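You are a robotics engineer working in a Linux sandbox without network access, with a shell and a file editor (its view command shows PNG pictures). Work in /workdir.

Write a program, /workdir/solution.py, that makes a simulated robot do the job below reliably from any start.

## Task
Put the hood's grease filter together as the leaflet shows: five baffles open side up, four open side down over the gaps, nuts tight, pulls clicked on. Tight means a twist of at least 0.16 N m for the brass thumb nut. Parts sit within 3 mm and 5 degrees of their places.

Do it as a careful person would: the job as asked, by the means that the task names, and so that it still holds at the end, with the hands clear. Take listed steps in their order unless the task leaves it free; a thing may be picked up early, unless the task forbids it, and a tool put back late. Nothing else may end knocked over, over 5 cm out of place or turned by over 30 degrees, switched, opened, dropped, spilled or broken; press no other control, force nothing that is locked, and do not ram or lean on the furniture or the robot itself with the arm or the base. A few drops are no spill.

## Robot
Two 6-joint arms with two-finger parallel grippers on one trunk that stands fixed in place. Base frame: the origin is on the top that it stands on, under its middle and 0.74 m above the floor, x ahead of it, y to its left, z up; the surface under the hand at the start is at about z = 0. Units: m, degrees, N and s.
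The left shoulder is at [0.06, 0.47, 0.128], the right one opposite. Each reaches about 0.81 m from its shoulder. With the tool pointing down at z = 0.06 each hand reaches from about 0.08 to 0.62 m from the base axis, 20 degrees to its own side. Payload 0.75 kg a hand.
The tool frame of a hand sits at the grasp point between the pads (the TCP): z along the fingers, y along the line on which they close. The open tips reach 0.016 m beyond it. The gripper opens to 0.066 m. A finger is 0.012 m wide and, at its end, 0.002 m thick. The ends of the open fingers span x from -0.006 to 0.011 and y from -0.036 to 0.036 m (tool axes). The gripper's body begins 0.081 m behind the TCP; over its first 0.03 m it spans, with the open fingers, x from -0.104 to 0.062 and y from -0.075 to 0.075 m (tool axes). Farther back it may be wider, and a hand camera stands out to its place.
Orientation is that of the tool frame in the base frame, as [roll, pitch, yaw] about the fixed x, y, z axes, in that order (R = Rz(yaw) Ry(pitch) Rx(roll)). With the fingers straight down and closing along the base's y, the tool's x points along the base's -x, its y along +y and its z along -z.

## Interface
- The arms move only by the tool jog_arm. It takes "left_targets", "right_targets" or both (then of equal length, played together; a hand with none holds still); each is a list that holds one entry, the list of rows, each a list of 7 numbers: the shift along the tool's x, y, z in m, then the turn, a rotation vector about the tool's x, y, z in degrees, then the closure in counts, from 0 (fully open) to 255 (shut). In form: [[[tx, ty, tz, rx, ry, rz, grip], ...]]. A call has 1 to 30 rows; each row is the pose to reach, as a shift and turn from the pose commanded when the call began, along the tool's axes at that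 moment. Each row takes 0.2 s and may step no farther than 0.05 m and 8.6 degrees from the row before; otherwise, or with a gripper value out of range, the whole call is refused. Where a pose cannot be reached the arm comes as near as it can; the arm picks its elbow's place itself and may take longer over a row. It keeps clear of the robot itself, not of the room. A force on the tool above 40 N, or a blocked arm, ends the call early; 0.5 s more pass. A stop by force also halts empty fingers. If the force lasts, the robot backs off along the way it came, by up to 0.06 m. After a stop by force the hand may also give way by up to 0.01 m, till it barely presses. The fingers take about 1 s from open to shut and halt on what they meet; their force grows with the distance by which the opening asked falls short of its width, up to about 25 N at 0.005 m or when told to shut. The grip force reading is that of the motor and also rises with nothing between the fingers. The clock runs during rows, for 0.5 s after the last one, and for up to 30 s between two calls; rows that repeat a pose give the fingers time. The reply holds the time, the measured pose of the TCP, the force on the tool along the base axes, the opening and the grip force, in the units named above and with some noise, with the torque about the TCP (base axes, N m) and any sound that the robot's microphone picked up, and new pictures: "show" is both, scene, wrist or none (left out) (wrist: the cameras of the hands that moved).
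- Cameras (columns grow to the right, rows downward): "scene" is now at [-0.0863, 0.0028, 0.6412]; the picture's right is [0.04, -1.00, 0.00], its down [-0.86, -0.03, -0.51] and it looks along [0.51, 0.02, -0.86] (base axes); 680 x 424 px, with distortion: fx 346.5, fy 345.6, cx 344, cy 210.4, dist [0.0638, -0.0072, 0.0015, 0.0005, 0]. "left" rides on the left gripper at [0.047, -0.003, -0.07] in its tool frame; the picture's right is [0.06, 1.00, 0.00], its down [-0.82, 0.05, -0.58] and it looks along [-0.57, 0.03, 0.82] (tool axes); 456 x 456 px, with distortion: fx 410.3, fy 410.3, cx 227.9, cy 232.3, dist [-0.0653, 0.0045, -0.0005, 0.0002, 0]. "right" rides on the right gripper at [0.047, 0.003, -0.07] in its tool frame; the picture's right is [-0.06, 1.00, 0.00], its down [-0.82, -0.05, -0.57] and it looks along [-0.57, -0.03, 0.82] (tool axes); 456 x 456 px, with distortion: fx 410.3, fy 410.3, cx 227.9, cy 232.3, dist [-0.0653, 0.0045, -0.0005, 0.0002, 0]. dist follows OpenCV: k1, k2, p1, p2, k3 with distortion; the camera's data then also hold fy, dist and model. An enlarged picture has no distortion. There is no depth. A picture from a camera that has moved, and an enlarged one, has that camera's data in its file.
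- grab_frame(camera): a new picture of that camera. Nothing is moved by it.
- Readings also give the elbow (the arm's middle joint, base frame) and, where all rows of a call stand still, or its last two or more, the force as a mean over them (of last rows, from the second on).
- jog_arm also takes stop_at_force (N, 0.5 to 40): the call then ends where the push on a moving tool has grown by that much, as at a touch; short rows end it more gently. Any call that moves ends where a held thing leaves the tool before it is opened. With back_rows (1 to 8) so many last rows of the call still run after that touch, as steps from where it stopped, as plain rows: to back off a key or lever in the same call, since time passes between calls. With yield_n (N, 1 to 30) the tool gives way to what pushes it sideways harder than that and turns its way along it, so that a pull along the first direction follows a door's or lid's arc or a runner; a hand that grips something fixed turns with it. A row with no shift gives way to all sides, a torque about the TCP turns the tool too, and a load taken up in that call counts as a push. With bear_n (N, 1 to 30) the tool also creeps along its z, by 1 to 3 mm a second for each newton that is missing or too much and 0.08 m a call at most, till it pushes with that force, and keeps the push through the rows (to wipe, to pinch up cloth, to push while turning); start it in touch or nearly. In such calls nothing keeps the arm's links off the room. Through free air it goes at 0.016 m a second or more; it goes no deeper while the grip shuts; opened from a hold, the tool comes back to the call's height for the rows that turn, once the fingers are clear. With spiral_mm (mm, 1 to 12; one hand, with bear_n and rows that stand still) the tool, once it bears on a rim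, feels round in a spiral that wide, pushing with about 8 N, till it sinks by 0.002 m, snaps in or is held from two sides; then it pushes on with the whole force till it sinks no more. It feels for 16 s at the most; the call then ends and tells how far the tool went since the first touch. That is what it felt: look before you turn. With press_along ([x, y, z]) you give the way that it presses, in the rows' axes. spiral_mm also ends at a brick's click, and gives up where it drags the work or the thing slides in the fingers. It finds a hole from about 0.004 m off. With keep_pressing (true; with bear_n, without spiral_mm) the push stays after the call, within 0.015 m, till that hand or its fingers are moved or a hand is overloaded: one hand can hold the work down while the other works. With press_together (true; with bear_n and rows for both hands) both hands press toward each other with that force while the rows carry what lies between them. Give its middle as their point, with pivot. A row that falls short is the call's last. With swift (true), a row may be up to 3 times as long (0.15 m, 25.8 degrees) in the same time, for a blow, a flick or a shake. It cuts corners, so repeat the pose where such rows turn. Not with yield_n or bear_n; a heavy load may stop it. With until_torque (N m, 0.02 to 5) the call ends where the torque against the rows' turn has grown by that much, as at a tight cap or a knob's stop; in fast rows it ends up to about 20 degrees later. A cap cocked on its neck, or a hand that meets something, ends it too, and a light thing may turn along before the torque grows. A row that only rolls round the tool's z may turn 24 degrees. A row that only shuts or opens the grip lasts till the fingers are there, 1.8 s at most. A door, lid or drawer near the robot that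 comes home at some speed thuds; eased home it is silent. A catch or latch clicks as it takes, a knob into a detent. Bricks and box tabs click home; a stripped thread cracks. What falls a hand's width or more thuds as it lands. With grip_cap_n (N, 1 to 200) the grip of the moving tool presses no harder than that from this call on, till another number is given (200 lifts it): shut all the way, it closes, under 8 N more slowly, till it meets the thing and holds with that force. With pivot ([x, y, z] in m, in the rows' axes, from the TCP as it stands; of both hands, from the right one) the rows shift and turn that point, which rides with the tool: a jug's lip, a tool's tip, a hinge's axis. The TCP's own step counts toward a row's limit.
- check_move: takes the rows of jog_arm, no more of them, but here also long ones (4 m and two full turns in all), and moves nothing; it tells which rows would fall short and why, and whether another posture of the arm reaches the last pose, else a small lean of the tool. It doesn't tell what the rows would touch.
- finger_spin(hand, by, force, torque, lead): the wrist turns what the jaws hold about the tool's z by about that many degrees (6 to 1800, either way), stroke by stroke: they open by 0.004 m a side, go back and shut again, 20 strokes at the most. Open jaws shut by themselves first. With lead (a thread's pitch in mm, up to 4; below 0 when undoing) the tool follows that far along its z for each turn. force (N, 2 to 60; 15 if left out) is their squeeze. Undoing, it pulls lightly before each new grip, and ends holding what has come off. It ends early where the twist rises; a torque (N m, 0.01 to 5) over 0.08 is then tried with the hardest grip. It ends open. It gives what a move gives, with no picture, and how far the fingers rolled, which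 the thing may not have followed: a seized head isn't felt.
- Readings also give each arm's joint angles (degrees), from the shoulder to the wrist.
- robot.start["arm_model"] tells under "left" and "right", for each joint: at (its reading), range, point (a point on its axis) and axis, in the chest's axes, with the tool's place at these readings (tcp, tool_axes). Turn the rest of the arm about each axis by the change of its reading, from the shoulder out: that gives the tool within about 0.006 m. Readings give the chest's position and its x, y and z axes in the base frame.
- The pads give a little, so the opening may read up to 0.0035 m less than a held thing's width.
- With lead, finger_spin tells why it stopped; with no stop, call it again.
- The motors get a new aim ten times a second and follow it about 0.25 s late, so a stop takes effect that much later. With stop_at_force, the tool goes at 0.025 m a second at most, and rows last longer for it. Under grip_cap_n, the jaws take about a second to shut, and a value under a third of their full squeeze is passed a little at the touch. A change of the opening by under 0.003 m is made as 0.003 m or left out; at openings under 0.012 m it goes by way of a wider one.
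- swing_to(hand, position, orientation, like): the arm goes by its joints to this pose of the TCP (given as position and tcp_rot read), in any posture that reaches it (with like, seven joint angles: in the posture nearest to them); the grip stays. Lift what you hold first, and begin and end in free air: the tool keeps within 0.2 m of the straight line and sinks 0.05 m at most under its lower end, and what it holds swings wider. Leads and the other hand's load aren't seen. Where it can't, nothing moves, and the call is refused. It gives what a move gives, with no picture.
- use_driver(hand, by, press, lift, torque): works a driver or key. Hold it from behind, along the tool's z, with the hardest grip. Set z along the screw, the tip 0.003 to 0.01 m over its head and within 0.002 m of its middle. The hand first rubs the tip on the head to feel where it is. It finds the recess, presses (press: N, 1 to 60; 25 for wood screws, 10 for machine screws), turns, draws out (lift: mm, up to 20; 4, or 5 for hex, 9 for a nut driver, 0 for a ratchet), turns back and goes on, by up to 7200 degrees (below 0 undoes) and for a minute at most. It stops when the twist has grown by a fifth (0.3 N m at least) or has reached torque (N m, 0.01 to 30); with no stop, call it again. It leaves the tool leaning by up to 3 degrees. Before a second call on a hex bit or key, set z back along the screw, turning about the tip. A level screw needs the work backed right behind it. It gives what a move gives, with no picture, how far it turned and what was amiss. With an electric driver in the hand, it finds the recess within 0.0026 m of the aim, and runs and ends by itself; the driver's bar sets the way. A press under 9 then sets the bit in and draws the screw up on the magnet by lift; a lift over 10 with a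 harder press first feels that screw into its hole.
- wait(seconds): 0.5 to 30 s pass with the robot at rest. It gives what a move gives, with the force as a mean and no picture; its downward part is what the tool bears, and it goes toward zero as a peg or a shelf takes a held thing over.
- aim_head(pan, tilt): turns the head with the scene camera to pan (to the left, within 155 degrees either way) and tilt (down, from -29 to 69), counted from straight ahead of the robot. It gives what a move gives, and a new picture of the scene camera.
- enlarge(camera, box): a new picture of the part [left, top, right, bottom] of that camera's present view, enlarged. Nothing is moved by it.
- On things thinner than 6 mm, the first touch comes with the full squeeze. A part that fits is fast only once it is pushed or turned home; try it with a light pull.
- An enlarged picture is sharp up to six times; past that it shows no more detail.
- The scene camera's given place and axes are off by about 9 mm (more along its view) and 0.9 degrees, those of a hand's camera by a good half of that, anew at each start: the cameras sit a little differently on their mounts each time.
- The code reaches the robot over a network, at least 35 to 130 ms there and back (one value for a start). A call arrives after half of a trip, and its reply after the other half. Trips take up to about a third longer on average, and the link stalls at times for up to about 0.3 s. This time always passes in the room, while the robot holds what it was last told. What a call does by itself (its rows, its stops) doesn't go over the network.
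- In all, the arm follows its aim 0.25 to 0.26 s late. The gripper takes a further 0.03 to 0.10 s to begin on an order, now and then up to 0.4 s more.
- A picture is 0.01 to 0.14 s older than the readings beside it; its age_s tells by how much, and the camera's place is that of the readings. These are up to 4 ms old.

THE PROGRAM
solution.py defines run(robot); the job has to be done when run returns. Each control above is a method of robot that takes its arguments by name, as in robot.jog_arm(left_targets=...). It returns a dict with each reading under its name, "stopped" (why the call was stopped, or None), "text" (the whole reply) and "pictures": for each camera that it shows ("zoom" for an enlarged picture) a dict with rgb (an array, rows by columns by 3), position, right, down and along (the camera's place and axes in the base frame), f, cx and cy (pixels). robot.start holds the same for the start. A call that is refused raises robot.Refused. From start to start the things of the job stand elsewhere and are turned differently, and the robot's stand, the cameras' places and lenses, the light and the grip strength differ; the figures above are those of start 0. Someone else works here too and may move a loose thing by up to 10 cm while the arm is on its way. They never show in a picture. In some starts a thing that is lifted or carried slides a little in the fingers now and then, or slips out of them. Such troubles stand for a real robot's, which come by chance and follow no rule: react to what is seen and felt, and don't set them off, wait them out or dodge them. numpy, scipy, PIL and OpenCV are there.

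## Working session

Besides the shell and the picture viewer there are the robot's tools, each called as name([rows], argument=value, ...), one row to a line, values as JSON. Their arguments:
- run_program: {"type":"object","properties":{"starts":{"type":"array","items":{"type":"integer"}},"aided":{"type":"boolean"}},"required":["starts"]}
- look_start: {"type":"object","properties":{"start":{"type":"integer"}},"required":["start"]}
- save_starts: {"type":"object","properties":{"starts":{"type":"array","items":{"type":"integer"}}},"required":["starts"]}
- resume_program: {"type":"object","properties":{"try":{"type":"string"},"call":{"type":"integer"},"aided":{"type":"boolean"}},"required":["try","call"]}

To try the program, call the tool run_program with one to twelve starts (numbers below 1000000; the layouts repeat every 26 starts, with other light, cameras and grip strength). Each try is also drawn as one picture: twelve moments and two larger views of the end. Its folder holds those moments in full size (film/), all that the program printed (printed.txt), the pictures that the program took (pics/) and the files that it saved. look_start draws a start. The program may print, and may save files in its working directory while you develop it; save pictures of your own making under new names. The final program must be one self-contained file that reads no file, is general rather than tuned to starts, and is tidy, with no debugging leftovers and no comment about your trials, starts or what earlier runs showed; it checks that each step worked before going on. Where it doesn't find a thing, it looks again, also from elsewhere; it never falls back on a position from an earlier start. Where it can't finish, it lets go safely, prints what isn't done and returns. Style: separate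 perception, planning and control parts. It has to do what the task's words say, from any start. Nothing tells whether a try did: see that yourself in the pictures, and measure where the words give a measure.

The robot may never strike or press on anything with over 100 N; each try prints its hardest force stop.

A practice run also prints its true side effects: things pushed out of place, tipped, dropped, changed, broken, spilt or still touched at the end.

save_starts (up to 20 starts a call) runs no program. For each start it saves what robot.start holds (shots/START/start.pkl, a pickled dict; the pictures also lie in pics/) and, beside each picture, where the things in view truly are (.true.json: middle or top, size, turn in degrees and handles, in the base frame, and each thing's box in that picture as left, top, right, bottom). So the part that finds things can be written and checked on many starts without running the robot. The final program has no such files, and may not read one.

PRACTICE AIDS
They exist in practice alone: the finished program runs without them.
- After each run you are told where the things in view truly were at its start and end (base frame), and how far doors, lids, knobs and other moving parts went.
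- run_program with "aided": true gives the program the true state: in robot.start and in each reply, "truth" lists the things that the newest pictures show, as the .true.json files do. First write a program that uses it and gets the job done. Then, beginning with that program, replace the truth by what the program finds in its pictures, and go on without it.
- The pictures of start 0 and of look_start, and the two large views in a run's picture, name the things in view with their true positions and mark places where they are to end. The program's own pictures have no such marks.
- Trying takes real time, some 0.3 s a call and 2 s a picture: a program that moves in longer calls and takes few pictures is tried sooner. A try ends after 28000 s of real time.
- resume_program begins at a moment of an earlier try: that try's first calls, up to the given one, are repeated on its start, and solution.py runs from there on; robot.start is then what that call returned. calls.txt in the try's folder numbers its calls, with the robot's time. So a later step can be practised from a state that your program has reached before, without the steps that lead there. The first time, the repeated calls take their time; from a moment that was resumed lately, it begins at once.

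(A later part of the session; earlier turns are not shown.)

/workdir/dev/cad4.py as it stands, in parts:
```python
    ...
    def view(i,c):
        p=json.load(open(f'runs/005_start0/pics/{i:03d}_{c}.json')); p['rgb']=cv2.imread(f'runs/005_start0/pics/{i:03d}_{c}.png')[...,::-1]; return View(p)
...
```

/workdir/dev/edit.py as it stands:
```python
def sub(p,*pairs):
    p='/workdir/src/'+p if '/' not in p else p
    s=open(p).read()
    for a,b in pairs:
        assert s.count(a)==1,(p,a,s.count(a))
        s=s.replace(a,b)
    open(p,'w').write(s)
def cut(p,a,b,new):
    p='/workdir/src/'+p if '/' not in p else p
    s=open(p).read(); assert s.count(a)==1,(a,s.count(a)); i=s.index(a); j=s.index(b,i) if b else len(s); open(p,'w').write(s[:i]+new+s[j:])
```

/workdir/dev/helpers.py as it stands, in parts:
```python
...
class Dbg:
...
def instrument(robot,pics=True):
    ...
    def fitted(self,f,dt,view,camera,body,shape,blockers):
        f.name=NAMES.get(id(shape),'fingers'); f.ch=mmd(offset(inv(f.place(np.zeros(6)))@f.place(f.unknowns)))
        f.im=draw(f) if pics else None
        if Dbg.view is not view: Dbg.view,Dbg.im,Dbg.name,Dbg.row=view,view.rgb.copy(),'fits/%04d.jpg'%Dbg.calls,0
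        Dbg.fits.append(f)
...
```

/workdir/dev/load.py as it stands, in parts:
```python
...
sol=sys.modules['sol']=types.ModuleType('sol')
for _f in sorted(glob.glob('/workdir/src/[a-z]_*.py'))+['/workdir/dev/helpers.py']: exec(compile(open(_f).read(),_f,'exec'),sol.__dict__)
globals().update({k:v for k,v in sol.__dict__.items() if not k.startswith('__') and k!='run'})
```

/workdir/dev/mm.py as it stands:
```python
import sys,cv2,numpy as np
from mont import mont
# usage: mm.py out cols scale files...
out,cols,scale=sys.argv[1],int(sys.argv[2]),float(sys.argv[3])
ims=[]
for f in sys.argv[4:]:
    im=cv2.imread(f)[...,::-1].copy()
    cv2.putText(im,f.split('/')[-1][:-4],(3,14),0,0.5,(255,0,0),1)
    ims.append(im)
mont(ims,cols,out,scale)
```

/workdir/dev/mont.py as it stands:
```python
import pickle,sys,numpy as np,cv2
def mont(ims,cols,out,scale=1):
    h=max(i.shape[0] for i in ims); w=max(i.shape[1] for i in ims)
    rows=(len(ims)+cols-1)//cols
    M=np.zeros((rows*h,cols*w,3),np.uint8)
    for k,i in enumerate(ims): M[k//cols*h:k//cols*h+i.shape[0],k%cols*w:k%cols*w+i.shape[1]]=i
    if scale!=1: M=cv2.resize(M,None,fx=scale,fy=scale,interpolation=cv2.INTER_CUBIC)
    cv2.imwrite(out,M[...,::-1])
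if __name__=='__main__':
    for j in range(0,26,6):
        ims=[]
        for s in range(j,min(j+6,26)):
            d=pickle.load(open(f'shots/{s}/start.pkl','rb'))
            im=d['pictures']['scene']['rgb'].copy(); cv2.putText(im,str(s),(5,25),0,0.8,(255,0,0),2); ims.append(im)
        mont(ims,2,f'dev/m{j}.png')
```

run_program(starts=[0,27,28,30])

```text
start 0: the program ran to its end; ended at 328 s after 246 calls; force stops 0; side effects: none; picture: runs/024_start0/film.png
truly, at the start (base frame, m): filter frame middle [0.37, 0.07, 0.025], turned -90.0 degrees; filter baffle middle [0.33, 0.511, 0.016], turned 90.0 degrees; filter baffle middle [0.33, 0.453, 0.016], turned 90.0 degrees; filter baffle middle [0.33, 0.395, 0.016], turned -90.0 degrees; filter baffle middle [0.33, 0.337, 0.016], turned 90.0 degrees; filter baffle middle [0.33, 0.279, 0.016], turned -90.0 degrees; filter baffle middle [0.323, -0.12, 0.016], turned 90.0 degrees; filter baffle middle [0.323, -0.176, 0.016], turned -90.0 degrees; filter baffle middle [0.323, -0.232, 0.016], turned 90.0 degrees; filter baffle middle [0.324, -0.288, 0.016], turned 90.0 degrees; blue clamp bar middle [0.493, 0.395, 0.021], turned -90.0 degrees; blue clamp bar middle [0.486, -0.245, 0.021], turned -90.0 degrees; black pull middle [0.39, -0.34, 0.023], turned 90.0 degrees; black pull middle [0.071, -0.299, 0.014], turned -29.0 degrees; brass thumb nut middle [0.279, -0.489, 0.007], turned -25.0 degrees; brass thumb nut middle [0.115, -0.09, 0.007], turned -2.0 degrees
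truly, at the end (base frame, m): filter frame middle [0.328, 0.075, 0.025], turned -89.0 degrees; filter baffle middle [0.33, 0.511, 0.016], turned 90.0 degrees; filter baffle middle [0.33, 0.453, 0.016], turned 90.0 degrees; filter baffle middle [0.326, 0.123, 0.011], turned -89.0 degrees; filter baffle middle [0.33, 0.337, 0.016], turned 90.0 degrees; filter baffle middle [0.328, 0.027, 0.011], turned -89.0 degrees; filter baffle middle [0.323, -0.12, 0.016], turned 90.0 degrees; filter baffle middle [0.327, 0.075, 0.011], turned -89.0 degrees; filter baffle middle [0.323, -0.232, 0.016], turned 90.0 degrees; filter baffle middle [0.326, 0.172, 0.011], turned -89.0 degrees; blue clamp bar middle [0.493, 0.395, 0.021], turned -90.0 degrees; blue clamp bar middle [0.486, -0.245, 0.021], turned -90.0 degrees; black pull middle [0.39, -0.34, 0.023], turned 90.0 degrees; black pull middle [0.071, -0.299, 0.014], turned -29.0 degrees; brass thumb nut middle [0.279, -0.489, 0.007], turned -25.0 degrees; brass thumb nut middle [0.115, -0.09, 0.007], turned -2.0 degrees
Trying again: the lower baffle doesn't lie in its seat.
Trying again: the lower baffle doesn't lie in its seat.
Trying again: the lower baffle doesn't lie in its seat.

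start 27: the program ran to its end; ended at 741 s after 535 calls; force stops 0; side effects: none; picture: runs/024_start27/film.png
truly, at the start (base frame, m): filter frame middle [0.37, -0.13, 0.025], turned -90.0 degrees; filter baffle middle [0.33, 0.311, 0.016], turned 90.0 degrees; filter baffle middle [0.33, 0.253, 0.016], turned 90.0 degrees; filter baffle middle [0.33, 0.195, 0.016], turned -90.0 degrees; filter baffle middle [0.33, 0.137, 0.016], turned 90.0 degrees; filter baffle middle [0.33, 0.079, 0.016], turned -90.0 degrees; filter baffle middle [0.33, -0.329, 0.016], turned 90.0 degrees; filter baffle middle [0.33, -0.385, 0.016], turned -90.0 degrees; filter baffle middle [0.33, -0.441, 0.016], turned 90.0 degrees; filter baffle middle [0.33, -0.497, 0.016], turned 90.0 degrees; blue clamp bar middle [0.493, 0.195, 0.021], turned -90.0 degrees; blue clamp bar middle [0.493, -0.455, 0.021], turned -90.0 degrees; black pull middle [0.396, -0.549, 0.023], turned 90.0 degrees; black pull middle [0.288, -0.654, 0.014], turned 52.0 degrees; brass thumb nut middle [0.209, -0.563, 0.011], turned 142.0 degrees; brass thumb nut middle [0.134, -0.307, 0.007], turned -162.0 degrees
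truly, at the end (base frame, m): filter frame middle [0.327, -0.136, 0.025], turned -90.0 degrees; filter baffle middle [0.328, -0.233, 0.011], turned 90.0 degrees; filter baffle middle [0.326, -0.136, 0.011], turned -90.0 degrees; filter baffle middle [0.326, -0.04, 0.011], turned -90.0 degrees; filter baffle middle [0.327, -0.064, 0.017], turned 90.0 degrees; filter baffle middle [0.327, -0.184, 0.011], turned 90.0 degrees; filter baffle middle [0.327, -0.112, 0.017], turned 90.0 degrees; filter baffle middle [0.327, -0.088, 0.011], turned -90.0 degrees; filter baffle middle [0.328, -0.208, 0.017], turned 90.0 degrees; filter baffle middle [0.327, -0.16, 0.017], turned 90.0 degrees; blue clamp bar middle [0.207, -0.137, 0.031], turned -90.0 degrees; blue clamp bar middle [0.447, -0.137, 0.031], turned -90.0 degrees; black pull middle [0.396, -0.549, 0.023], turned 90.0 degrees; black pull middle [0.288, -0.654, 0.014], turned 52.0 degrees; brass thumb nut middle [0.102, -0.624, 0.007], turned 151.0 degrees; brass thumb nut middle [0.209, -0.563, 0.011], turned 143.0 degrees
Trying again: the thumb nut isn't tight on its bar.
Trying again: the thumb nut isn't tight on its bar.
Trying again: the thumb nut isn't tight on its bar.

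start 28: the program ran to its end; ended at 649 s after 551 calls; force stops 0; side effects: filter bar is still touched; picture: runs/024_start28/film.png
truly, at the start (base frame, m): filter frame middle [0.37, 0.07, 0.025], turned -90.0 degrees; filter baffle middle [0.33, 0.511, 0.016], turned 90.0 degrees; filter baffle middle [0.33, 0.453, 0.016], turned 90.0 degrees; filter baffle middle [0.33, 0.395, 0.016], turned -90.0 degrees; filter baffle middle [0.33, 0.337, 0.016], turned 90.0 degrees; filter baffle middle [0.33, 0.279, 0.016], turned -90.0 degrees; filter baffle middle [0.33, -0.129, 0.016], turned 90.0 degrees; filter baffle middle [0.092, -0.199, 0.007], turned 0.0 degrees; filter baffle middle [0.33, -0.241, 0.016], turned 90.0 degrees; filter baffle middle [0.33, -0.297, 0.016], turned 90.0 degrees; blue clamp bar middle [0.493, 0.395, 0.021], turned -90.0 degrees; blue clamp bar middle [0.493, -0.255, 0.021], turned -90.0 degrees; black pull middle [0.396, -0.349, 0.023], turned 90.0 degrees; black pull middle [0.293, -0.383, 0.023], turned -72.0 degrees; brass thumb nut middle [0.609, -0.25, 0.007], turned 144.0 degrees; brass thumb nut middle [0.225, -0.437, 0.007], turned 141.0 degrees
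truly, at the end (base frame, m): filter frame middle [0.328, 0.075, 0.025], turned -89.0 degrees; filter baffle middle [0.328, 0.098, 0.017], turned 91.0 degrees; filter baffle middle [0.328, 0.146, 0.017], turned 91.0 degrees; filter baffle middle [0.328, 0.074, 0.011], turned -89.0 degrees; filter baffle middle [0.328, 0.05, 0.017], turned 91.0 degrees; filter baffle middle [0.327, 0.171, 0.011], turned 91.0 degrees; filter baffle middle [0.327, 0.123, 0.011], turned -89.0 degrees; filter baffle middle [0.328, 0.027, 0.011], turned -89.0 degrees; filter baffle middle [0.328, 0.002, 0.017], turned 91.0 degrees; filter baffle middle [0.329, -0.022, 0.011], turned -89.0 degrees; blue clamp bar middle [0.449, 0.077, 0.031], turned -89.0 degrees; blue clamp bar middle [0.201, 0.065, 0.091], turned -89.0 degrees; black pull middle [0.293, -0.383, 0.023], turned -72.0 degrees; brass thumb nut middle [0.609, -0.25, 0.007], turned 144.0 degrees; brass thumb nut middle [0.225, -0.437, 0.007], turned 141.0 degrees; brass thumb nut middle [0.606, -0.356, 0.007], turned -29.0 degrees
Trying again: the clamp bar doesn't go into its seat.
Trying again: the clamp bar doesn't go into its seat.
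Trying again: the clamp bar doesn't go into its seat.

start 30: the program ran to its end; ended at 517 s after 385 calls; force stops 0; side effects: baffle is still touched; picture: runs/024_start30/film.png
truly, at the start (base frame, m): filter frame middle [0.33, -0.036, 0.025], turned -88.0 degrees; filter baffle middle [0.28, 0.411, 0.016], turned 90.0 degrees; filter baffle middle [0.28, 0.353, 0.016], turned 90.0 degrees; filter baffle middle [0.28, 0.295, 0.016], turned -90.0 degrees; filter baffle middle [0.28, 0.237, 0.016], turned 90.0 degrees; filter baffle middle [0.28, 0.179, 0.016], turned -90.0 degrees; filter baffle middle [0.28, -0.229, 0.016], turned 90.0 degrees; filter baffle middle [0.28, -0.285, 0.016], turned -90.0 degrees; filter baffle middle [0.28, -0.341, 0.016], turned 90.0 degrees; filter baffle middle [0.28, -0.397, 0.016], turned 90.0 degrees; blue clamp bar middle [0.443, 0.295, 0.021], turned -90.0 degrees; blue clamp bar middle [0.443, -0.355, 0.021], turned -90.0 degrees; black pull middle [0.346, -0.449, 0.023], turned 90.0 degrees; black pull middle [0.518, -0.315, 0.014], turned 8.0 degrees; brass thumb nut middle [0.24, -0.57, 0.007], turned -103.0 degrees; brass thumb nut middle [0.384, -0.6, 0.007], turned 169.0 degrees
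truly, at the end (base frame, m): filter frame middle [0.315, -0.039, 0.025], turned -88.0 degrees; filter baffle middle [0.313, 0.009, 0.011], turned -88.0 degrees; filter baffle middle [0.318, -0.134, 0.011], turned 92.0 degrees; filter baffle middle [0.28, 0.295, 0.016], turned -90.0 degrees; filter baffle middle [0.313, -0.042, 0.092], turned -88.0 degrees; filter baffle middle [0.315, -0.039, 0.011], turned 92.0 degrees; filter baffle middle [0.28, -0.229, 0.016], turned 90.0 degrees; filter baffle middle [0.315, -0.087, 0.011], turned -88.0 degrees; filter baffle middle [0.28, -0.341, 0.016], turned 90.0 degrees; filter baffle middle [0.311, 0.057, 0.011], turned -88.0 degrees; blue clamp bar middle [0.443, 0.295, 0.021], turned -90.0 degrees; blue clamp bar middle [0.443, -0.355, 0.021], turned -90.0 degrees; black pull middle [0.346, -0.449, 0.023], turned 90.0 degrees; black pull middle [0.518, -0.315, 0.014], turned 8.0 degrees; brass thumb nut middle [0.24, -0.57, 0.007], turned -103.0 degrees; brass thumb nut middle [0.384, -0.6, 0.007], turned 169.0 degrees
Trying again: the lower baffle doesn't lie in its seat.
Trying again: the lower baffle doesn't go into its seat.
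Trying again: the lower baffle doesn't go into its seat.
```

```bash
cd /workdir; awk '/PULL FRAME/{p=1} p' runs/024_start0/log.txt | cut -c1-170 | sed -n '12,150p'
```

```text
[82 124s] CK real 222 open [5, 4, 2, 4, 2]
[82 124s] PICK lower baffle [ 0. 48.] left (331 398 16.1 yaw 0.3 tilt 0.0) grip [ 4. -0. 12.  0. -0.  0.] 0.9s
[84 129s]   try baffle (331 398 16.1 yaw 0.3 tilt 0.0)
[84 129s]     ok w baffle 0.91 ext 86 u 1.3 [-0.6 -1.   1.7 -0.1 -0.2  0.3] of 0.91 0.95 (#0)
[85 131s]   slid l 57 [ 1.1 -0.4  0.9  0.1 -0.1  0.2] [ 1. -1.  3.]
[86 131s]     ok w baffle 0.83 ext 92 u 1.2 [-0.2 -0.9  0.8 -1.1  0.   0. ] of 0.78 0.83 (#1)
[86 131s]   dq l [-0.13  0.06 -0.23  0.2   0.08 -0.36] bias [0. 0. 0. 0. 0. 0.]
[87 132s]   slid l 30 [ 0.1 -0.3  0.8 -0.   0.2 -0.1] [ 2. -1.  2.]
[88 134s]   open l 0 -> 31.2 [ 1. -0.  6.] [-0.3 -0.3 -0.4 -0.   0.1 -0.1]
[89 135s]   slid l 103 [-0.2 -0.3 -1.7  0.   0.3 -0.2] [ 0. -1. -4.]
[90 135s]     NO w frame 0.00 ext 0 u 0.0 [0. 0. 0. 0. 0. 0.] of 0.00 0.00 (#0)
[90 135s]     ok w baffle 0.82 ext 89 u 1.6 [ 1.1 -0.  -0.6  0.4 -0.8  0.1] of 0.82 0.84 (#0)
[90 135s] CK real 244 open [5, 4, 2, 4, 2]
[90 135s] MOVE seat left (328 125 11.0 yaw 1.0 tilt 0.1) held [ 3.2  0.1 13.2 -0.4  0.9 -0.1] 0.3s
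[92 138s]     ok w frame 0.73 ext 87 u 1.0 [-1.5 -0.3  0.6 -0.  -0.1 -0.2] of 0.68 0.73 (#1)
[92 138s]     ok w baffle 0.82 ext 89 u 0.9 [ 4.   0.1 -1.3  0.2  0.6 -0.1] of 0.76 0.82 (#1)
[93 140s]   slid l 55 [ 1.3 -0.   0.9 -0.2  0.3  0.1] [ 1. -1.  0.]
[95 140s]     ok w frame 0.79 ext 131 u 0.9 [ 0.5 -0.1 -0.1  0.1 -0.  -0. ] of 0.79 0.79 (#0)
[95 140s]     ok w baffle 0.80 ext 89 u 0.5 [0.3 0.  0.  0.  0.1 0. ] of 0.80 0.77 (#0)
[95 140s]     ok H frame 0.83 ext 271 u 1.4 [ 1.   0.5 -0.   0.   0.   0.2] of 0.83 0.81 (#0)
[95 140s]     ok H baffle 0.85 ext 81 u 1.2 [-5.   0.3  1.4  0.2  0.2 -0.2] of 0.89 0.85 (#1)
[95 140s]   dq l [ 0.35  0.1  -0.33 -0.41  0.31  0.49] bias [-0.08  0.04 -0.14  0.12  0.05 -0.22]
[95 140s]   misfit 3.9 3.5 [-3.8  0.7  2.4 -0.   0.6 -0.2]
[96 142s]   slid l 52 [-1.1 -0.6 -0.8  0.2  0.  -0.1] [-4.  4. -1.]
[97 142s]     ok w frame 0.80 ext 125 u 0.4 [ 0.1  0.  -0.   0.  -0.   0. ] of 0.80 0.80 (#0)
[97 142s]     ok w baffle 0.78 ext 89 u 1.7 [ 1.8 -0.1 -1.2  0.  -1.1 -0. ] of 0.78 0.79 (#0)
[97 142s]   dq l [-0.14  0.08  0.01  0.04  0.07 -0.07] bias [ 0.13  0.1  -0.34 -0.13  0.24  0.07]
[97 142s]   misfit 0.9 0.2 [ 0.7 -0.1 -1.8  0.1 -1.1 -0.3]
[98 144s]   slid l 42 [-0.4 -0.1  0.6 -0.2 -0.3  0. ] [0. 0. 2.]
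[99 144s]     ok w frame 0.84 ext 142 u 0.9 [ 0.1  0.2  0.   0.  -0.  -0. ] of 0.84 0.83 (#0)
[99 144s]     ok w baffle 0.77 ext 87 u 0.6 [-0.3 -0.1  0.4 -0.1  2.6 -0.1] of 0.66 0.77 (#1)
[99 144s]   misfit 0.7 5.5 [-0.6 -0.   1.2 -0.4  2.3 -0. ]
[100 148s]   slid l 41 [ 0.1 -0.6 -0.3  0.2 -0.2  0. ] [ 5. -6. -1.]
[101 148s]     ok w frame 0.84 ext 147 u 0.7 [ 0.1 -0.2 -0.1  0.  -0.  -0. ] of 0.84 0.84 (#0)
[101 148s]     ok w baffle 0.78 ext 87 u 0.4 [ 0.4 -0.   0.1 -0.1  1.9  0. ] of 0.70 0.78 (#1)
[101 148s]   misfit 1.1 3.0 [ 0.9 -0.3 -0.1 -0.   1.7  0.1]
[102 151s]   slid l 25 [ 0.5 -0.2  1.2 -0.2 -0.1  0.3] [-0.  0.  3.]
[103 151s]     ok w frame 0.84 ext 158 u 0.6 [ 0.1 -0.1 -0.1  0.  -0.  -0. ] of 0.84 0.83 (#0)
[103 151s]     ok w baffle 0.77 ext 85 u 0.8 [ 0.4 -0.   0.   0.   0.1  0. ] of 0.77 0.77 (#0)
[103 151s]   misfit 1.3 1.1 [ 1.2 -0.   1.  -0.1 -0.1  0.3]
[103 151s]   misfit 1.3 1.1 [ 1.2 -0.   1.  -0.1 -0.1  0.3]
[104 152s]   open l 40 -> 40.3 [0. 2. 2.] [ 0.6  0.1 -0.1  0.1 -0.1  0.1]
[105 154s]   slid l 104 [ 0.1  0.3 -0.9  0.1  0.1 -0.2] [ 1. -0. -4.]
[107 154s]     ok w frame 0.80 ext 226 u 1.1 [-0.8  0.2  0.2  0.   0.1 -0. ] of 0.80 0.80 (#0)
[107 154s]     ok w baffle 0.79 ext 88 u 1.1 [ 0.5  0.2  0.1 -0.1 -0.2 -0. ] of 0.79 0.81 (#0)
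[107 154s]     ok H frame 0.83 ext 264 u 0.6 [ 0.1 -0.  -0.1 -0.   0.   0. ] of 0.83 0.83 (#0)
[107 154s]     ok H baffle 0.76 ext 61 u 1.1 [-0.  -0.2 -0.1 -0.  -0.1  0.1] of 0.76 0.79 (#0)
[107 154s]   misfit 0.5 0.6 [ 0.4  0.   0.1 -0.  -0.3  0.1]
[107 154s] CK real 295 open [4, 4, 2, 4, 2]
[107 154s] PICK lower baffle [  0. -48.] left (330 280 16.1 yaw 0.3 tilt 0.0) grip [ 4.  0. 12. -0. -0.  0.] 0.8s
[109 157s]   try baffle (330 280 16.1 yaw 0.3 tilt 0.0)
[109 157s]     ok w baffle 0.92 ext 86 u 0.7 [-0.3  1.5  0.4 -0.  -0.   0. ] of 0.92 0.96 (#0)
[110 159s]   slid l 57 [ 0.  -0.4  0.7 -0.1 -0.5 -0.4] [ 0. -1.  2.]
[111 159s]     ok w baffle 0.85 ext 93 u 1.6 [ 1.3 -0.5  0.1 -0.  -0.1 -0.1] of 0.85 0.77 (#0)
[111 159s]   dq l [-0.1  -0.31  0.29  0.21 -0.49  0.09] bias [ 0.05  0.14 -0.33 -0.1   0.28  0.03]
[112 161s]   slid l 29 [-0.2 -0.2  0.8  0.1 -0.2  0.3] [ 1. -1.  2.]
[113 162s]   open l 0 -> 31.7 [ 2. -2.  4.] [-0.6  0.2 -0.8  0.   0.2  0.3]
[114 164s]   slid l 104 [-0.8  0.2 -1.1  0.1  0.3 -0.2] [ 0.  0. -5.]
[115 164s]     ok w frame 0.56 ext 49 u 0.4 [-0.3  0.3 -0.4  0.1  0.  -0. ] of 0.56 0.58 (#0)
[115 164s]     ok w baffle 0.79 ext 90 u 1.6 [ 0.9  0.2  0.5 -0.1 -1.1 -0.1] of 0.79 0.79 (#0)
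[115 164s] CK real 315 open [4, 4, 2, 4, 2]
[115 164s] MOVE seat left (330 29 10.9 yaw 1.0 tilt 0.1) held [ 3.1 -0.2 12.3  0.1  0.9  0.1] 0.3s
[117 167s]     ok w frame 0.81 ext 76 u 1.2 [-0.6 -0.6  0.7 -0.1  0.1  0.1] of 0.81 0.82 (#0)
[117 167s]     ok w baffle 0.80 ext 90 u 1.1 [ 0.6  0.  -0.1  0.1  0.1 -0. ] of 0.80 0.78 (#0)
[118 169s]   slid l 52 [ 0.6  0.3 -0.2 -0.   0.1  0.1] [ 0. -1.  1.]
[120 169s]     ok w frame 0.83 ext 122 u 0.6 [ 0.1  0.2 -0.   0.1 -0.  -0. ] of 0.83 0.82 (#0)
[120 169s]     ok w baffle 0.78 ext 89 u 0.5 [ 0.2  0.  -0.  -0.   0.  -0. ] of 0.78 0.78 (#0)
[120 169s]     ok H frame 0.82 ext 246 u 0.6 [ 0.1  0.1 -0.  -0.   0.   0. ] of 0.82 0.83 (#0)
[120 169s]     ok H baffle 0.79 ext 79 u 1.1 [-0.5 -0.1 -0.1  0.1 -0.2  0. ] of 0.79 0.77 (#0)
[120 169s]   dq l [ 0.14  0.02 -0.01 -0.13  0.02  0.09] bias [-0.01 -0.04 -0.16  0.02 -0.02  0.09]
[120 169s]   misfit 0.3 0.0 [ 0.2  0.1 -0.  -0.1 -0.   0.1]
[121 171s]   slid l 40 [ 0.4 -0.5  0.1 -0.1 -0.   0.1] [ 0. -1.  0.]
[122 171s]     ok w frame 0.84 ext 136 u 0.7 [ 0.  -0.1 -0.1  0.  -0.  -0. ] of 0.84 0.85 (#0)
[122 171s]     ok w baffle 0.79 ext 89 u 0.4 [ 0.3  0.  -0.1 -0.   1.9 -0. ] of 0.68 0.79 (#1)
[122 171s]   misfit 1.1 3.5 [ 0.9 -0.4  0.  -0.1  1.9  0.1]
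[123 175s]   slid l 37 [ 0.4  0.1 -2.4  0.3  0.   0.1] [ 6. -8. -2.]
[124 175s]     ok w frame 0.83 ext 143 u 0.5 [-0.1  0.2 -0.   0.   0.  -0. ] of 0.83 0.83 (#0)
[124 175s]     ok w baffle 0.83 ext 90 u 0.3 [ 0.2 -0.   0.  -0.   0.1  0. ] of 0.83 0.83 (#0)
[124 175s]   misfit 0.9 -2.2 [ 0.8 -0.  -2.3  0.2  0.1  0.1]
[125 177s]   slid l 23 [1.2 0.  1.1 0.1 0.  0.2] [-0.  0.  4.]
[126 177s]     ok w frame 0.84 ext 120 u 0.5 [ 0.  -0.   0.1 -0.  -0.   0. ] of 0.84 0.85 (#0)
[126 177s]     ok w baffle 0.83 ext 86 u 0.7 [ 0.2 -0.  -0.   0.   0.   0. ] of 0.83 0.82 (#0)
[126 177s]   misfit 1.3 0.8 [ 1.3 -0.1  0.8  0.1  0.   0.2]
[126 177s]   misfit 1.3 0.8 [ 1.3 -0.1  0.8  0.1  0.   0.2]
[127 179s]   open l 40 -> 40.6 [ 1. -1.  2.] [ 0.9  0.3 -0.8  0.1 -0.   0.2]
[128 180s]   slid l 103 [-0.3 -0.1 -2.2  0.3  0.1  0. ] [-1. -1. -4.]
[130 180s]     ok w frame 0.83 ext 227 u 1.1 [-0.6 -0.   0.4 -0.   0.1  0.1] of 0.83 0.83 (#0)
[130 180s]     ok w baffle 0.79 ext 89 u 0.7 [-0.  -0.1 -2.1 -0.9 -1.8  0.1] of 0.75 0.79 (#1)
[130 180s]     ok H frame 0.84 ext 258 u 0.4 [-0.   0.1 -0.   0.   0.  -0. ] of 0.84 0.84 (#0)
[130 180s]     ok H baffle 0.95 ext 63 u 1.0 [-0.  -0.  -0.1  0.7 -0.1  0. ] of 0.95 0.95 (#0)
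[130 180s]   misfit 0.4 1.1 [-0.  -0.2 -2.3 -0.2 -1.8  0.1]
[130 180s] CK real 358 open [3, 4, 2, 4, 2]
[130 180s] PICK lower baffle [  0. -96.] right (325 -176 16.1 yaw 0.6 tilt 0.0) grip [ 4.  0. 12.  0. -0. -0.] 0.7s
[134 192s]   try baffle (325 -176 16.1 yaw 0.6 tilt 0.0)
[134 192s]     ok w baffle 0.88 ext 87 u 1.3 [-1.1  1.4  1.9  0.1 -0.  -0.5] of 0.88 0.92 (#0)
[135 194s]   slid r 58 [ 1.   0.1  1.5  0.1 -0.3 -0.2] [-0.  1.  1.]
[136 194s]     ok w baffle 0.84 ext 96 u 1.5 [-0.5  0.9  0.4  0.   0.  -0. ] of 0.84 0.83 (#0)
[136 194s]   dq r [ 0.04 -0.1  -0.11 -0.26  0.02  0.3 ] bias [0. 0. 0. 0. 0. 0.]
[137 196s]   slid r 29 [ 0.7  0.1  0.5  0.2 -0.1 -0.1] [1. 0. 2.]
[138 197s]   open r 0 -> 31.7 [-1. -1.  6.] [ 0.4 -0.5 -0.6  0.2 -0.1 -0.1]
[139 198s]   slid r 103 [-0.1  0.2 -1.8  0.1  0.1  0.3] [ 0.  0. -4.]
[140 198s]     ok w frame 0.78 ext 7 u 1.3 [-0.4 -1.5 -1.4 -0.2  0.1 -0. ] of 0.78 0.74 (#0)
[140 198s]     ok w baffle 0.80 ext 88 u 1.4 [ 0.7 -0.3  0.3 -0.4 -0.6  0.2] of 0.80 0.81 (#0)
[140 198s] CK real 388 open [3, 4, 2, 4, 2]
[140 198s] MOVE seat right (330 -19 10.9 yaw 1.0 tilt 0.1) held [ 4.1  0.2 12.2  0.4  0.5 -0.2] 0.3s
[142 201s]     ok w frame 0.71 ext 53 u 2.4 [-0.2  1.7  0.3  0.2 -0.  -0.3] of 0.71 0.31 (#0)
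[142 201s]     ok w baffle 0.78 ext 88 u 0.9 [ 0.4 -0.  -0.2 -0.1  0.1 -0. ] of 0.78 0.81 (#0)
[143 203s]   slid r 52 [ 0.3  0.6  0.2  0.2  0.  -0. ] [0. 0. 2.]
[145 203s]     ok w frame 0.72 ext 100 u 0.7 [-0.  -0.7  0.1 -0.  -0.1  0.4] of 0.67 0.72 (#1)
[145 203s]     ok w baffle 0.83 ext 87 u 0.4 [ 0.  0.  0. -0. -0.  0.] of 0.83 0.78 (#0)
[145 203s]     ok H frame 0.85 ext 262 u 0.4 [ 0.2  0.7 -0.   0.  -0.  -0.4] of 0.84 0.85 (#1)
[145 203s]     ok H baffle 0.88 ext 80 u 0.4 [-0.2 -0.  -0.1  0.  -0.1  0.1] of 0.88 0.89 (#0)
[145 203s]   dq r [-0.05  0.05 -0.16  0.08  0.03 -0.12] bias [ 0.02 -0.06 -0.07 -0.15  0.01  0.18]
[145 203s]   misfit 0.6 0.3 [0.2 0.6 0.2 0.2 0.  0. ]
[146 205s]   slid r 39 [0.2 0.8 0.2 0.2 0.1 0. ] [1. 1. 1.]
[147 205s]     ok w frame 0.82 ext 106 u 0.6 [ 0.1 -0.8  0.  -0.1  0.   0.5] of 0.75 0.82 (#1)
[147 205s]     ok w baffle 0.84 ext 86 u 0.4 [ 0.  0.  0. -0. -0.  0.] of 0.84 0.80 (#0)
[147 205s]   misfit 2.3 0.2 [-0.6  1.3  0.2  0.2  0.  -0.5]
[147 205s]   misfit 2.3 0.2 [-0.6  1.3  0.2  0.2  0.  -0.5]
[148 208s]   slid r 24 [-0.4  0.8  1.9  0.   0.2 -0.1] [-1. -2.  6.]
[149 208s]     ok w frame 0.81 ext 60 u 1.4 [ 0.4  0.1  0.4  0.  -0.  -0. ] of 0.81 0.82 (#0)
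[149 208s]     ok w baffle 0.76 ext 86 u 0.6 [-0.   0.  -0.  -0.1 -0.  -0. ] of 0.76 0.79 (#0)
[149 208s]   misfit 1.0 2.1 [-0.7  0.5  1.8 -0.   0.2 -0.1]
[149 208s]   misfit 1.0 2.1 [-0.7  0.5  1.8 -0.   0.2 -0.1]
[150 209s]   open r 40 -> 40.3 [-0.  1.  3.] [-1.2  2.8  1.7  0.5  0.1  0.5]
[151 211s]   slid r 104 [-0.6  0.9 -1.3 -0.2  0.2  0.2] [ 1.  2. -3.]
[153 211s]     ok w frame 0.75 ext 199 u 0.6 [-1.2  0.  -0.3 -0.1 -0.  -0.3] of 0.73 0.75 (#1)
[153 211s]     ok w baffle 0.86 ext 90 u 1.4 [-2.6  0.6  5.6  2.2  0.4  0.1] of 0.78 0.86 (#1)
[153 211s]     ok H frame 0.84 ext 282 u 1.1 [ 0.9 -0.   0.   0.   0.  -0.2] of 0.84 0.86 (#0)
[153 211s]     ok H baffle 0.86 ext 57 u 2.0 [ 0.1 -0.4 -0.5  0.  -0.2  0.2] of 0.86 0.86 (#0)
[153 211s]   misfit 2.6 5.1 [-2.4  0.2  4.9  2.2  0.2  0.3]
[153 211s] SETBACK the lower baffle doesn't lie in its seat
[154 213s]   slid r 149 [-1.1  0.6 -5.8 -0.4  0.3  0.4] [-3. -4. -3.]
[154 213s] CK real 420 open [3, 4, 2, 4, 2]
[154 213s] PICK lower baffle [0. 0.] left (327 -20 15.8 yaw 1.3 tilt 2.3) grip [ 4.   1.5 11.9 -7.  -0.   0. ] 0.8s
[159 226s]   try baffle (327 -20 15.8 yaw 1.3 tilt 2.3)
[159 226s]     ok w baffle 0.86 ext 87 u 0.5 [-0.3 -0.6 -0.9 -0.1 -1.  -0. ] of 0.86 0.85 (#0)
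[160 228s]   slid l 56 [ 1.2 -0.6  1.  -0.2  0.2  0.2] [ 0. -1.  2.]
[161 228s]     ok w baffle 0.80 ext 94 u 1.6 [ 0.7  0.1 -1.6 -0.1  0.5 -0.1] of 0.80 0.81 (#0)
```

View /workdir/runs/024_start27/film.png

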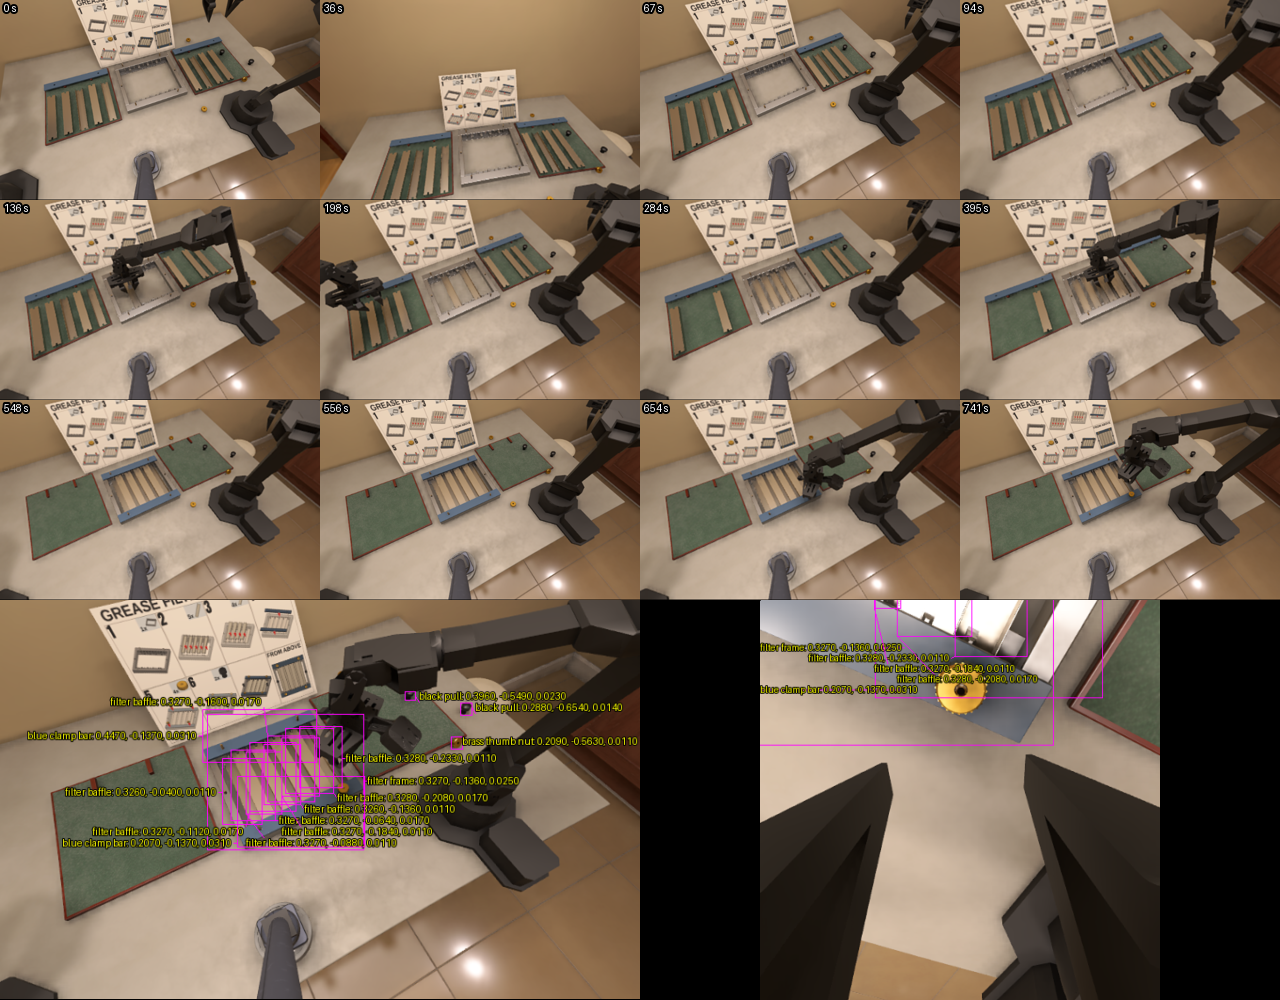

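```bash
cd /workdir; awk '/PULL FRAME/{p=1} p' runs/024_start0/log.txt | cut -c1-150 | sed -n '150,400p' | grep -E "PICK|MOVE|SETB|misfit" ; ls runs/024_start0/pics | sed -n '1,3p;100,104p'; ls runs/024_start0/fits | tr '\n' ' '
```

```text
[165 232s] MOVE seat left (328 76 11.0 yaw 1.0 tilt 0.1) held [-2.8 -0.2 15.  -0.4 -0.3 -0.1] 0.3s
[170 236s]   misfit 4.8 -1.0 [-4.5  1.5 -1.6  0.5 -0.3  0. ]
[172 238s]   misfit 2.8 1.3 [-2.7 -0.3 -0.1  0.4 -0.7 -0.2]
[174 240s]   misfit 0.8 0.5 [-0.7  0.3  0.4  0.2  0.1 -0.1]
[176 242s]   misfit 1.2 1.0 [ 0.9 -0.6  0.8 -0.2 -0.1 -0.1]
[176 242s]   misfit 1.2 1.0 [ 0.9 -0.6  0.8 -0.2 -0.1 -0.1]
[178 244s]   misfit 3.0 1.7 [ 3.  -0.1  1.1 -0.1  0.3  0.1]
[178 244s]   misfit 3.0 1.7 [ 3.  -0.1  1.1 -0.1  0.3  0.1]
[182 247s]   misfit 0.6 0.7 [ 0.4 -0.2  0.2 -0.1 -0.3  0.1]
[182 247s] PICK lower baffle [ 0. 96.] right (326 -288 16.1 yaw -179.4 tilt 180.0) grip [ 11.  -0. -12.  -0. 180.   0.] 0.6s
[191 263s] MOVE pass right (359 6 193.5 yaw 174.9 tilt 83.7) held [  10.6    0.1  -11.3   -0.  -179.7    0. ] then [19.  0. 12.  0. -0.  0.] 0.3s
[204 285s] MOVE seat left (327 172 11.1 yaw 1.0 tilt 0.1) held [19.6 -0.2 12.4 -0.  -0.   0.1] 0.3s
[209 291s]   misfit 2.4 3.2 [-2.4  0.4  1.1  0.2 -1.1  0. ]
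[211 293s]   misfit 0.8 -1.1 [-0.8 -0.2 -1.2  0.   0.1 -0. ]
[213 295s]   misfit 0.3 0.2 [ 0.2 -0.2 -0.  -0.1  0.1 -0. ]
[213 295s]   misfit 0.3 0.2 [ 0.2 -0.2 -0.  -0.1  0.1 -0. ]
[215 298s]   misfit 4.3 3.1 [ 4.  -0.7  1.5 -0.1  0.9  0.3]
[215 298s]   misfit 4.3 3.1 [ 4.  -0.7  1.5 -0.1  0.9  0.3]
[219 300s]   misfit 2.0 3.8 [-1.7 -0.6  0.2 -1.7 -2.  -0.2]
[219 300s] SETBACK the lower baffle doesn't lie in its seat
[220 303s] PICK lower baffle [ 0. 96.] left (325 172 11.3 yaw 0.8 tilt 2.5) grip [ 4.  -1.5 11.9  7.  -0.   0. ] 0.6s
[228 311s] MOVE seat left (326 172 11.1 yaw 1.0 tilt 0.1) held [ 3.6 -0.3 12.9  0.8  0.8 -0.1] 0.3s
[233 315s]   misfit 1.8 2.1 [ 0.4  1.1  1.6 -0.7  0.3  0.3]
[235 317s]   misfit 1.1 0.1 [ 0.   0.6 -0.4 -0.1  0.3  0.3]
[237 318s]   misfit 0.9 0.3 [ 0.7 -0.4  0.1 -0.1 -0.1 -0. ]
[239 320s]   misfit 0.2 0.3 [ 0.1 -0.   0.  -0.   0.2  0.1]
[239 320s]   misfit 0.2 0.3 [ 0.1 -0.   0.  -0.   0.2  0.1]
[241 323s]   misfit 0.7 0.7 [ 0.3  0.4  0.6  0.1 -0.   0.1]
[241 323s]   misfit 0.7 0.7 [ 0.3  0.4  0.6  0.1 -0.   0.1]
[245 326s]   misfit 1.8 3.1 [-1.7  0.2  1.7 -1.8 -0.8 -0.2]
[245 326s] SETBACK the lower baffle doesn't lie in its seat
000_left.json
000_left.png
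000_right.json
075_zoom.png
076_zoom.json
076_zoom.png
077_scene.json
077_scene.png
0006.jpg 0008.jpg 0010.jpg 0012.jpg 0014.jpg 0016.jpg 0018.jpg 0022.jpg 0024.jpg 0026.jpg 0028.jpg 0030.jpg 0046.jpg 0048.jpg 0049.jpg 0051.jpg 0053.jpg 0054.jpg 0055.jpg 0056.jpg 0057.jpg 0058.jpg 0060.jpg 0061.jpg 0062.jpg 0064.jpg 0065.jpg 0066.jpg 0068.jpg 0069.jpg 0070.jpg 0073.jpg 0081.jpg 0082.jpg 0084.jpg 0086.jpg 0090.jpg 0092.jpg 0095.jpg 0097.jpg 0099.jpg 0101.jpg 0103.jpg 0107.jpg 0109.jpg 0111.jpg 0115.jpg 0117.jpg 0120.jpg 0122.jpg 0124.jpg 0126.jpg 0130.jpg 0134.jpg 0136.jpg 0140.jpg 0142.jpg 0145.jpg 0147.jpg 0149.jpg 0153.jpg 0159.jpg 0161.jpg 0165.jpg 0167.jpg 0170.jpg 0172.jpg 0174.jpg 0176.jpg 0178.jpg 0182.jpg 0185.jpg 0187.jpg 0191.jpg 0194.jpg 0196.jpg 0198.jpg 0204.jpg 0206.jpg 0209.jpg 0211.jpg 0213.jpg 0215.jpg 0219.jpg 0222.jpg 0224.jpg 0228.jpg 0230.jpg 0233.jpg 0235.jpg 0237.jpg 0239.jpg 0241.jpg 0245.jpg 
```

```bash
cd /workdir/dev; r=../runs/024_start0/fits; python mm.py a.png 3 1 $r/0099.jpg $r/0145.jpg $r/0152.jpg $r/0129.jpg $r/0147.jpg $r/0153.jpg 2>&1 | tail -1; sed -n 150,153p ../runs/024_start0/calls.txt | cut -c1-200
```

```text
TypeError: 'NoneType' object is not subscriptable
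150 208.9 s jog_arm
151 210.7 s jog_arm
152 210.7 s grab_frame
153 210.8 s enlarge
```

```bash
cd /workdir/dev; python - <<'E'
from edit import *
sub('/workdir/dev/helpers.py',("'fits/%04d.jpg'%Dbg.calls,0","'fits/%04d%s.jpg'%(Dbg.calls,'H' if view.size[0]>460 else ''),0"))
E
r=../runs/024_start0/fits; python mm.py a.png 3 1 $r/0099.jpg $r/0147.jpg $r/0215.jpg $r/0153.jpg $r/0219.jpg $r/0245.jpg; ls ../runs/024_start0/pics | grep png | tail -42 | tr '\n' ' '
```

```text
173_right.png 174_zoom.png 181_left.png 183_left.png 187_left.png 189_left.png 191_left.png 192_zoom.png 195_left.png 197_left.png 199_left.png 201_left.png 204_left.png 205_zoom.png 209_right.png 211_right.png 215_right.png 218_right.png 219_zoom.png 221_left.png 223_left.png 230_left.png 232_left.png 234_left.png 235_zoom.png 237_left.png 239_left.png 241_left.png 245_left.png 246_zoom.png 249_left.png 251_left.png 255_left.png 257_left.png 259_left.png 260_zoom.png 263_left.png 265_left.png 267_left.png 269_left.png 272_left.png 273_zoom.png 
```

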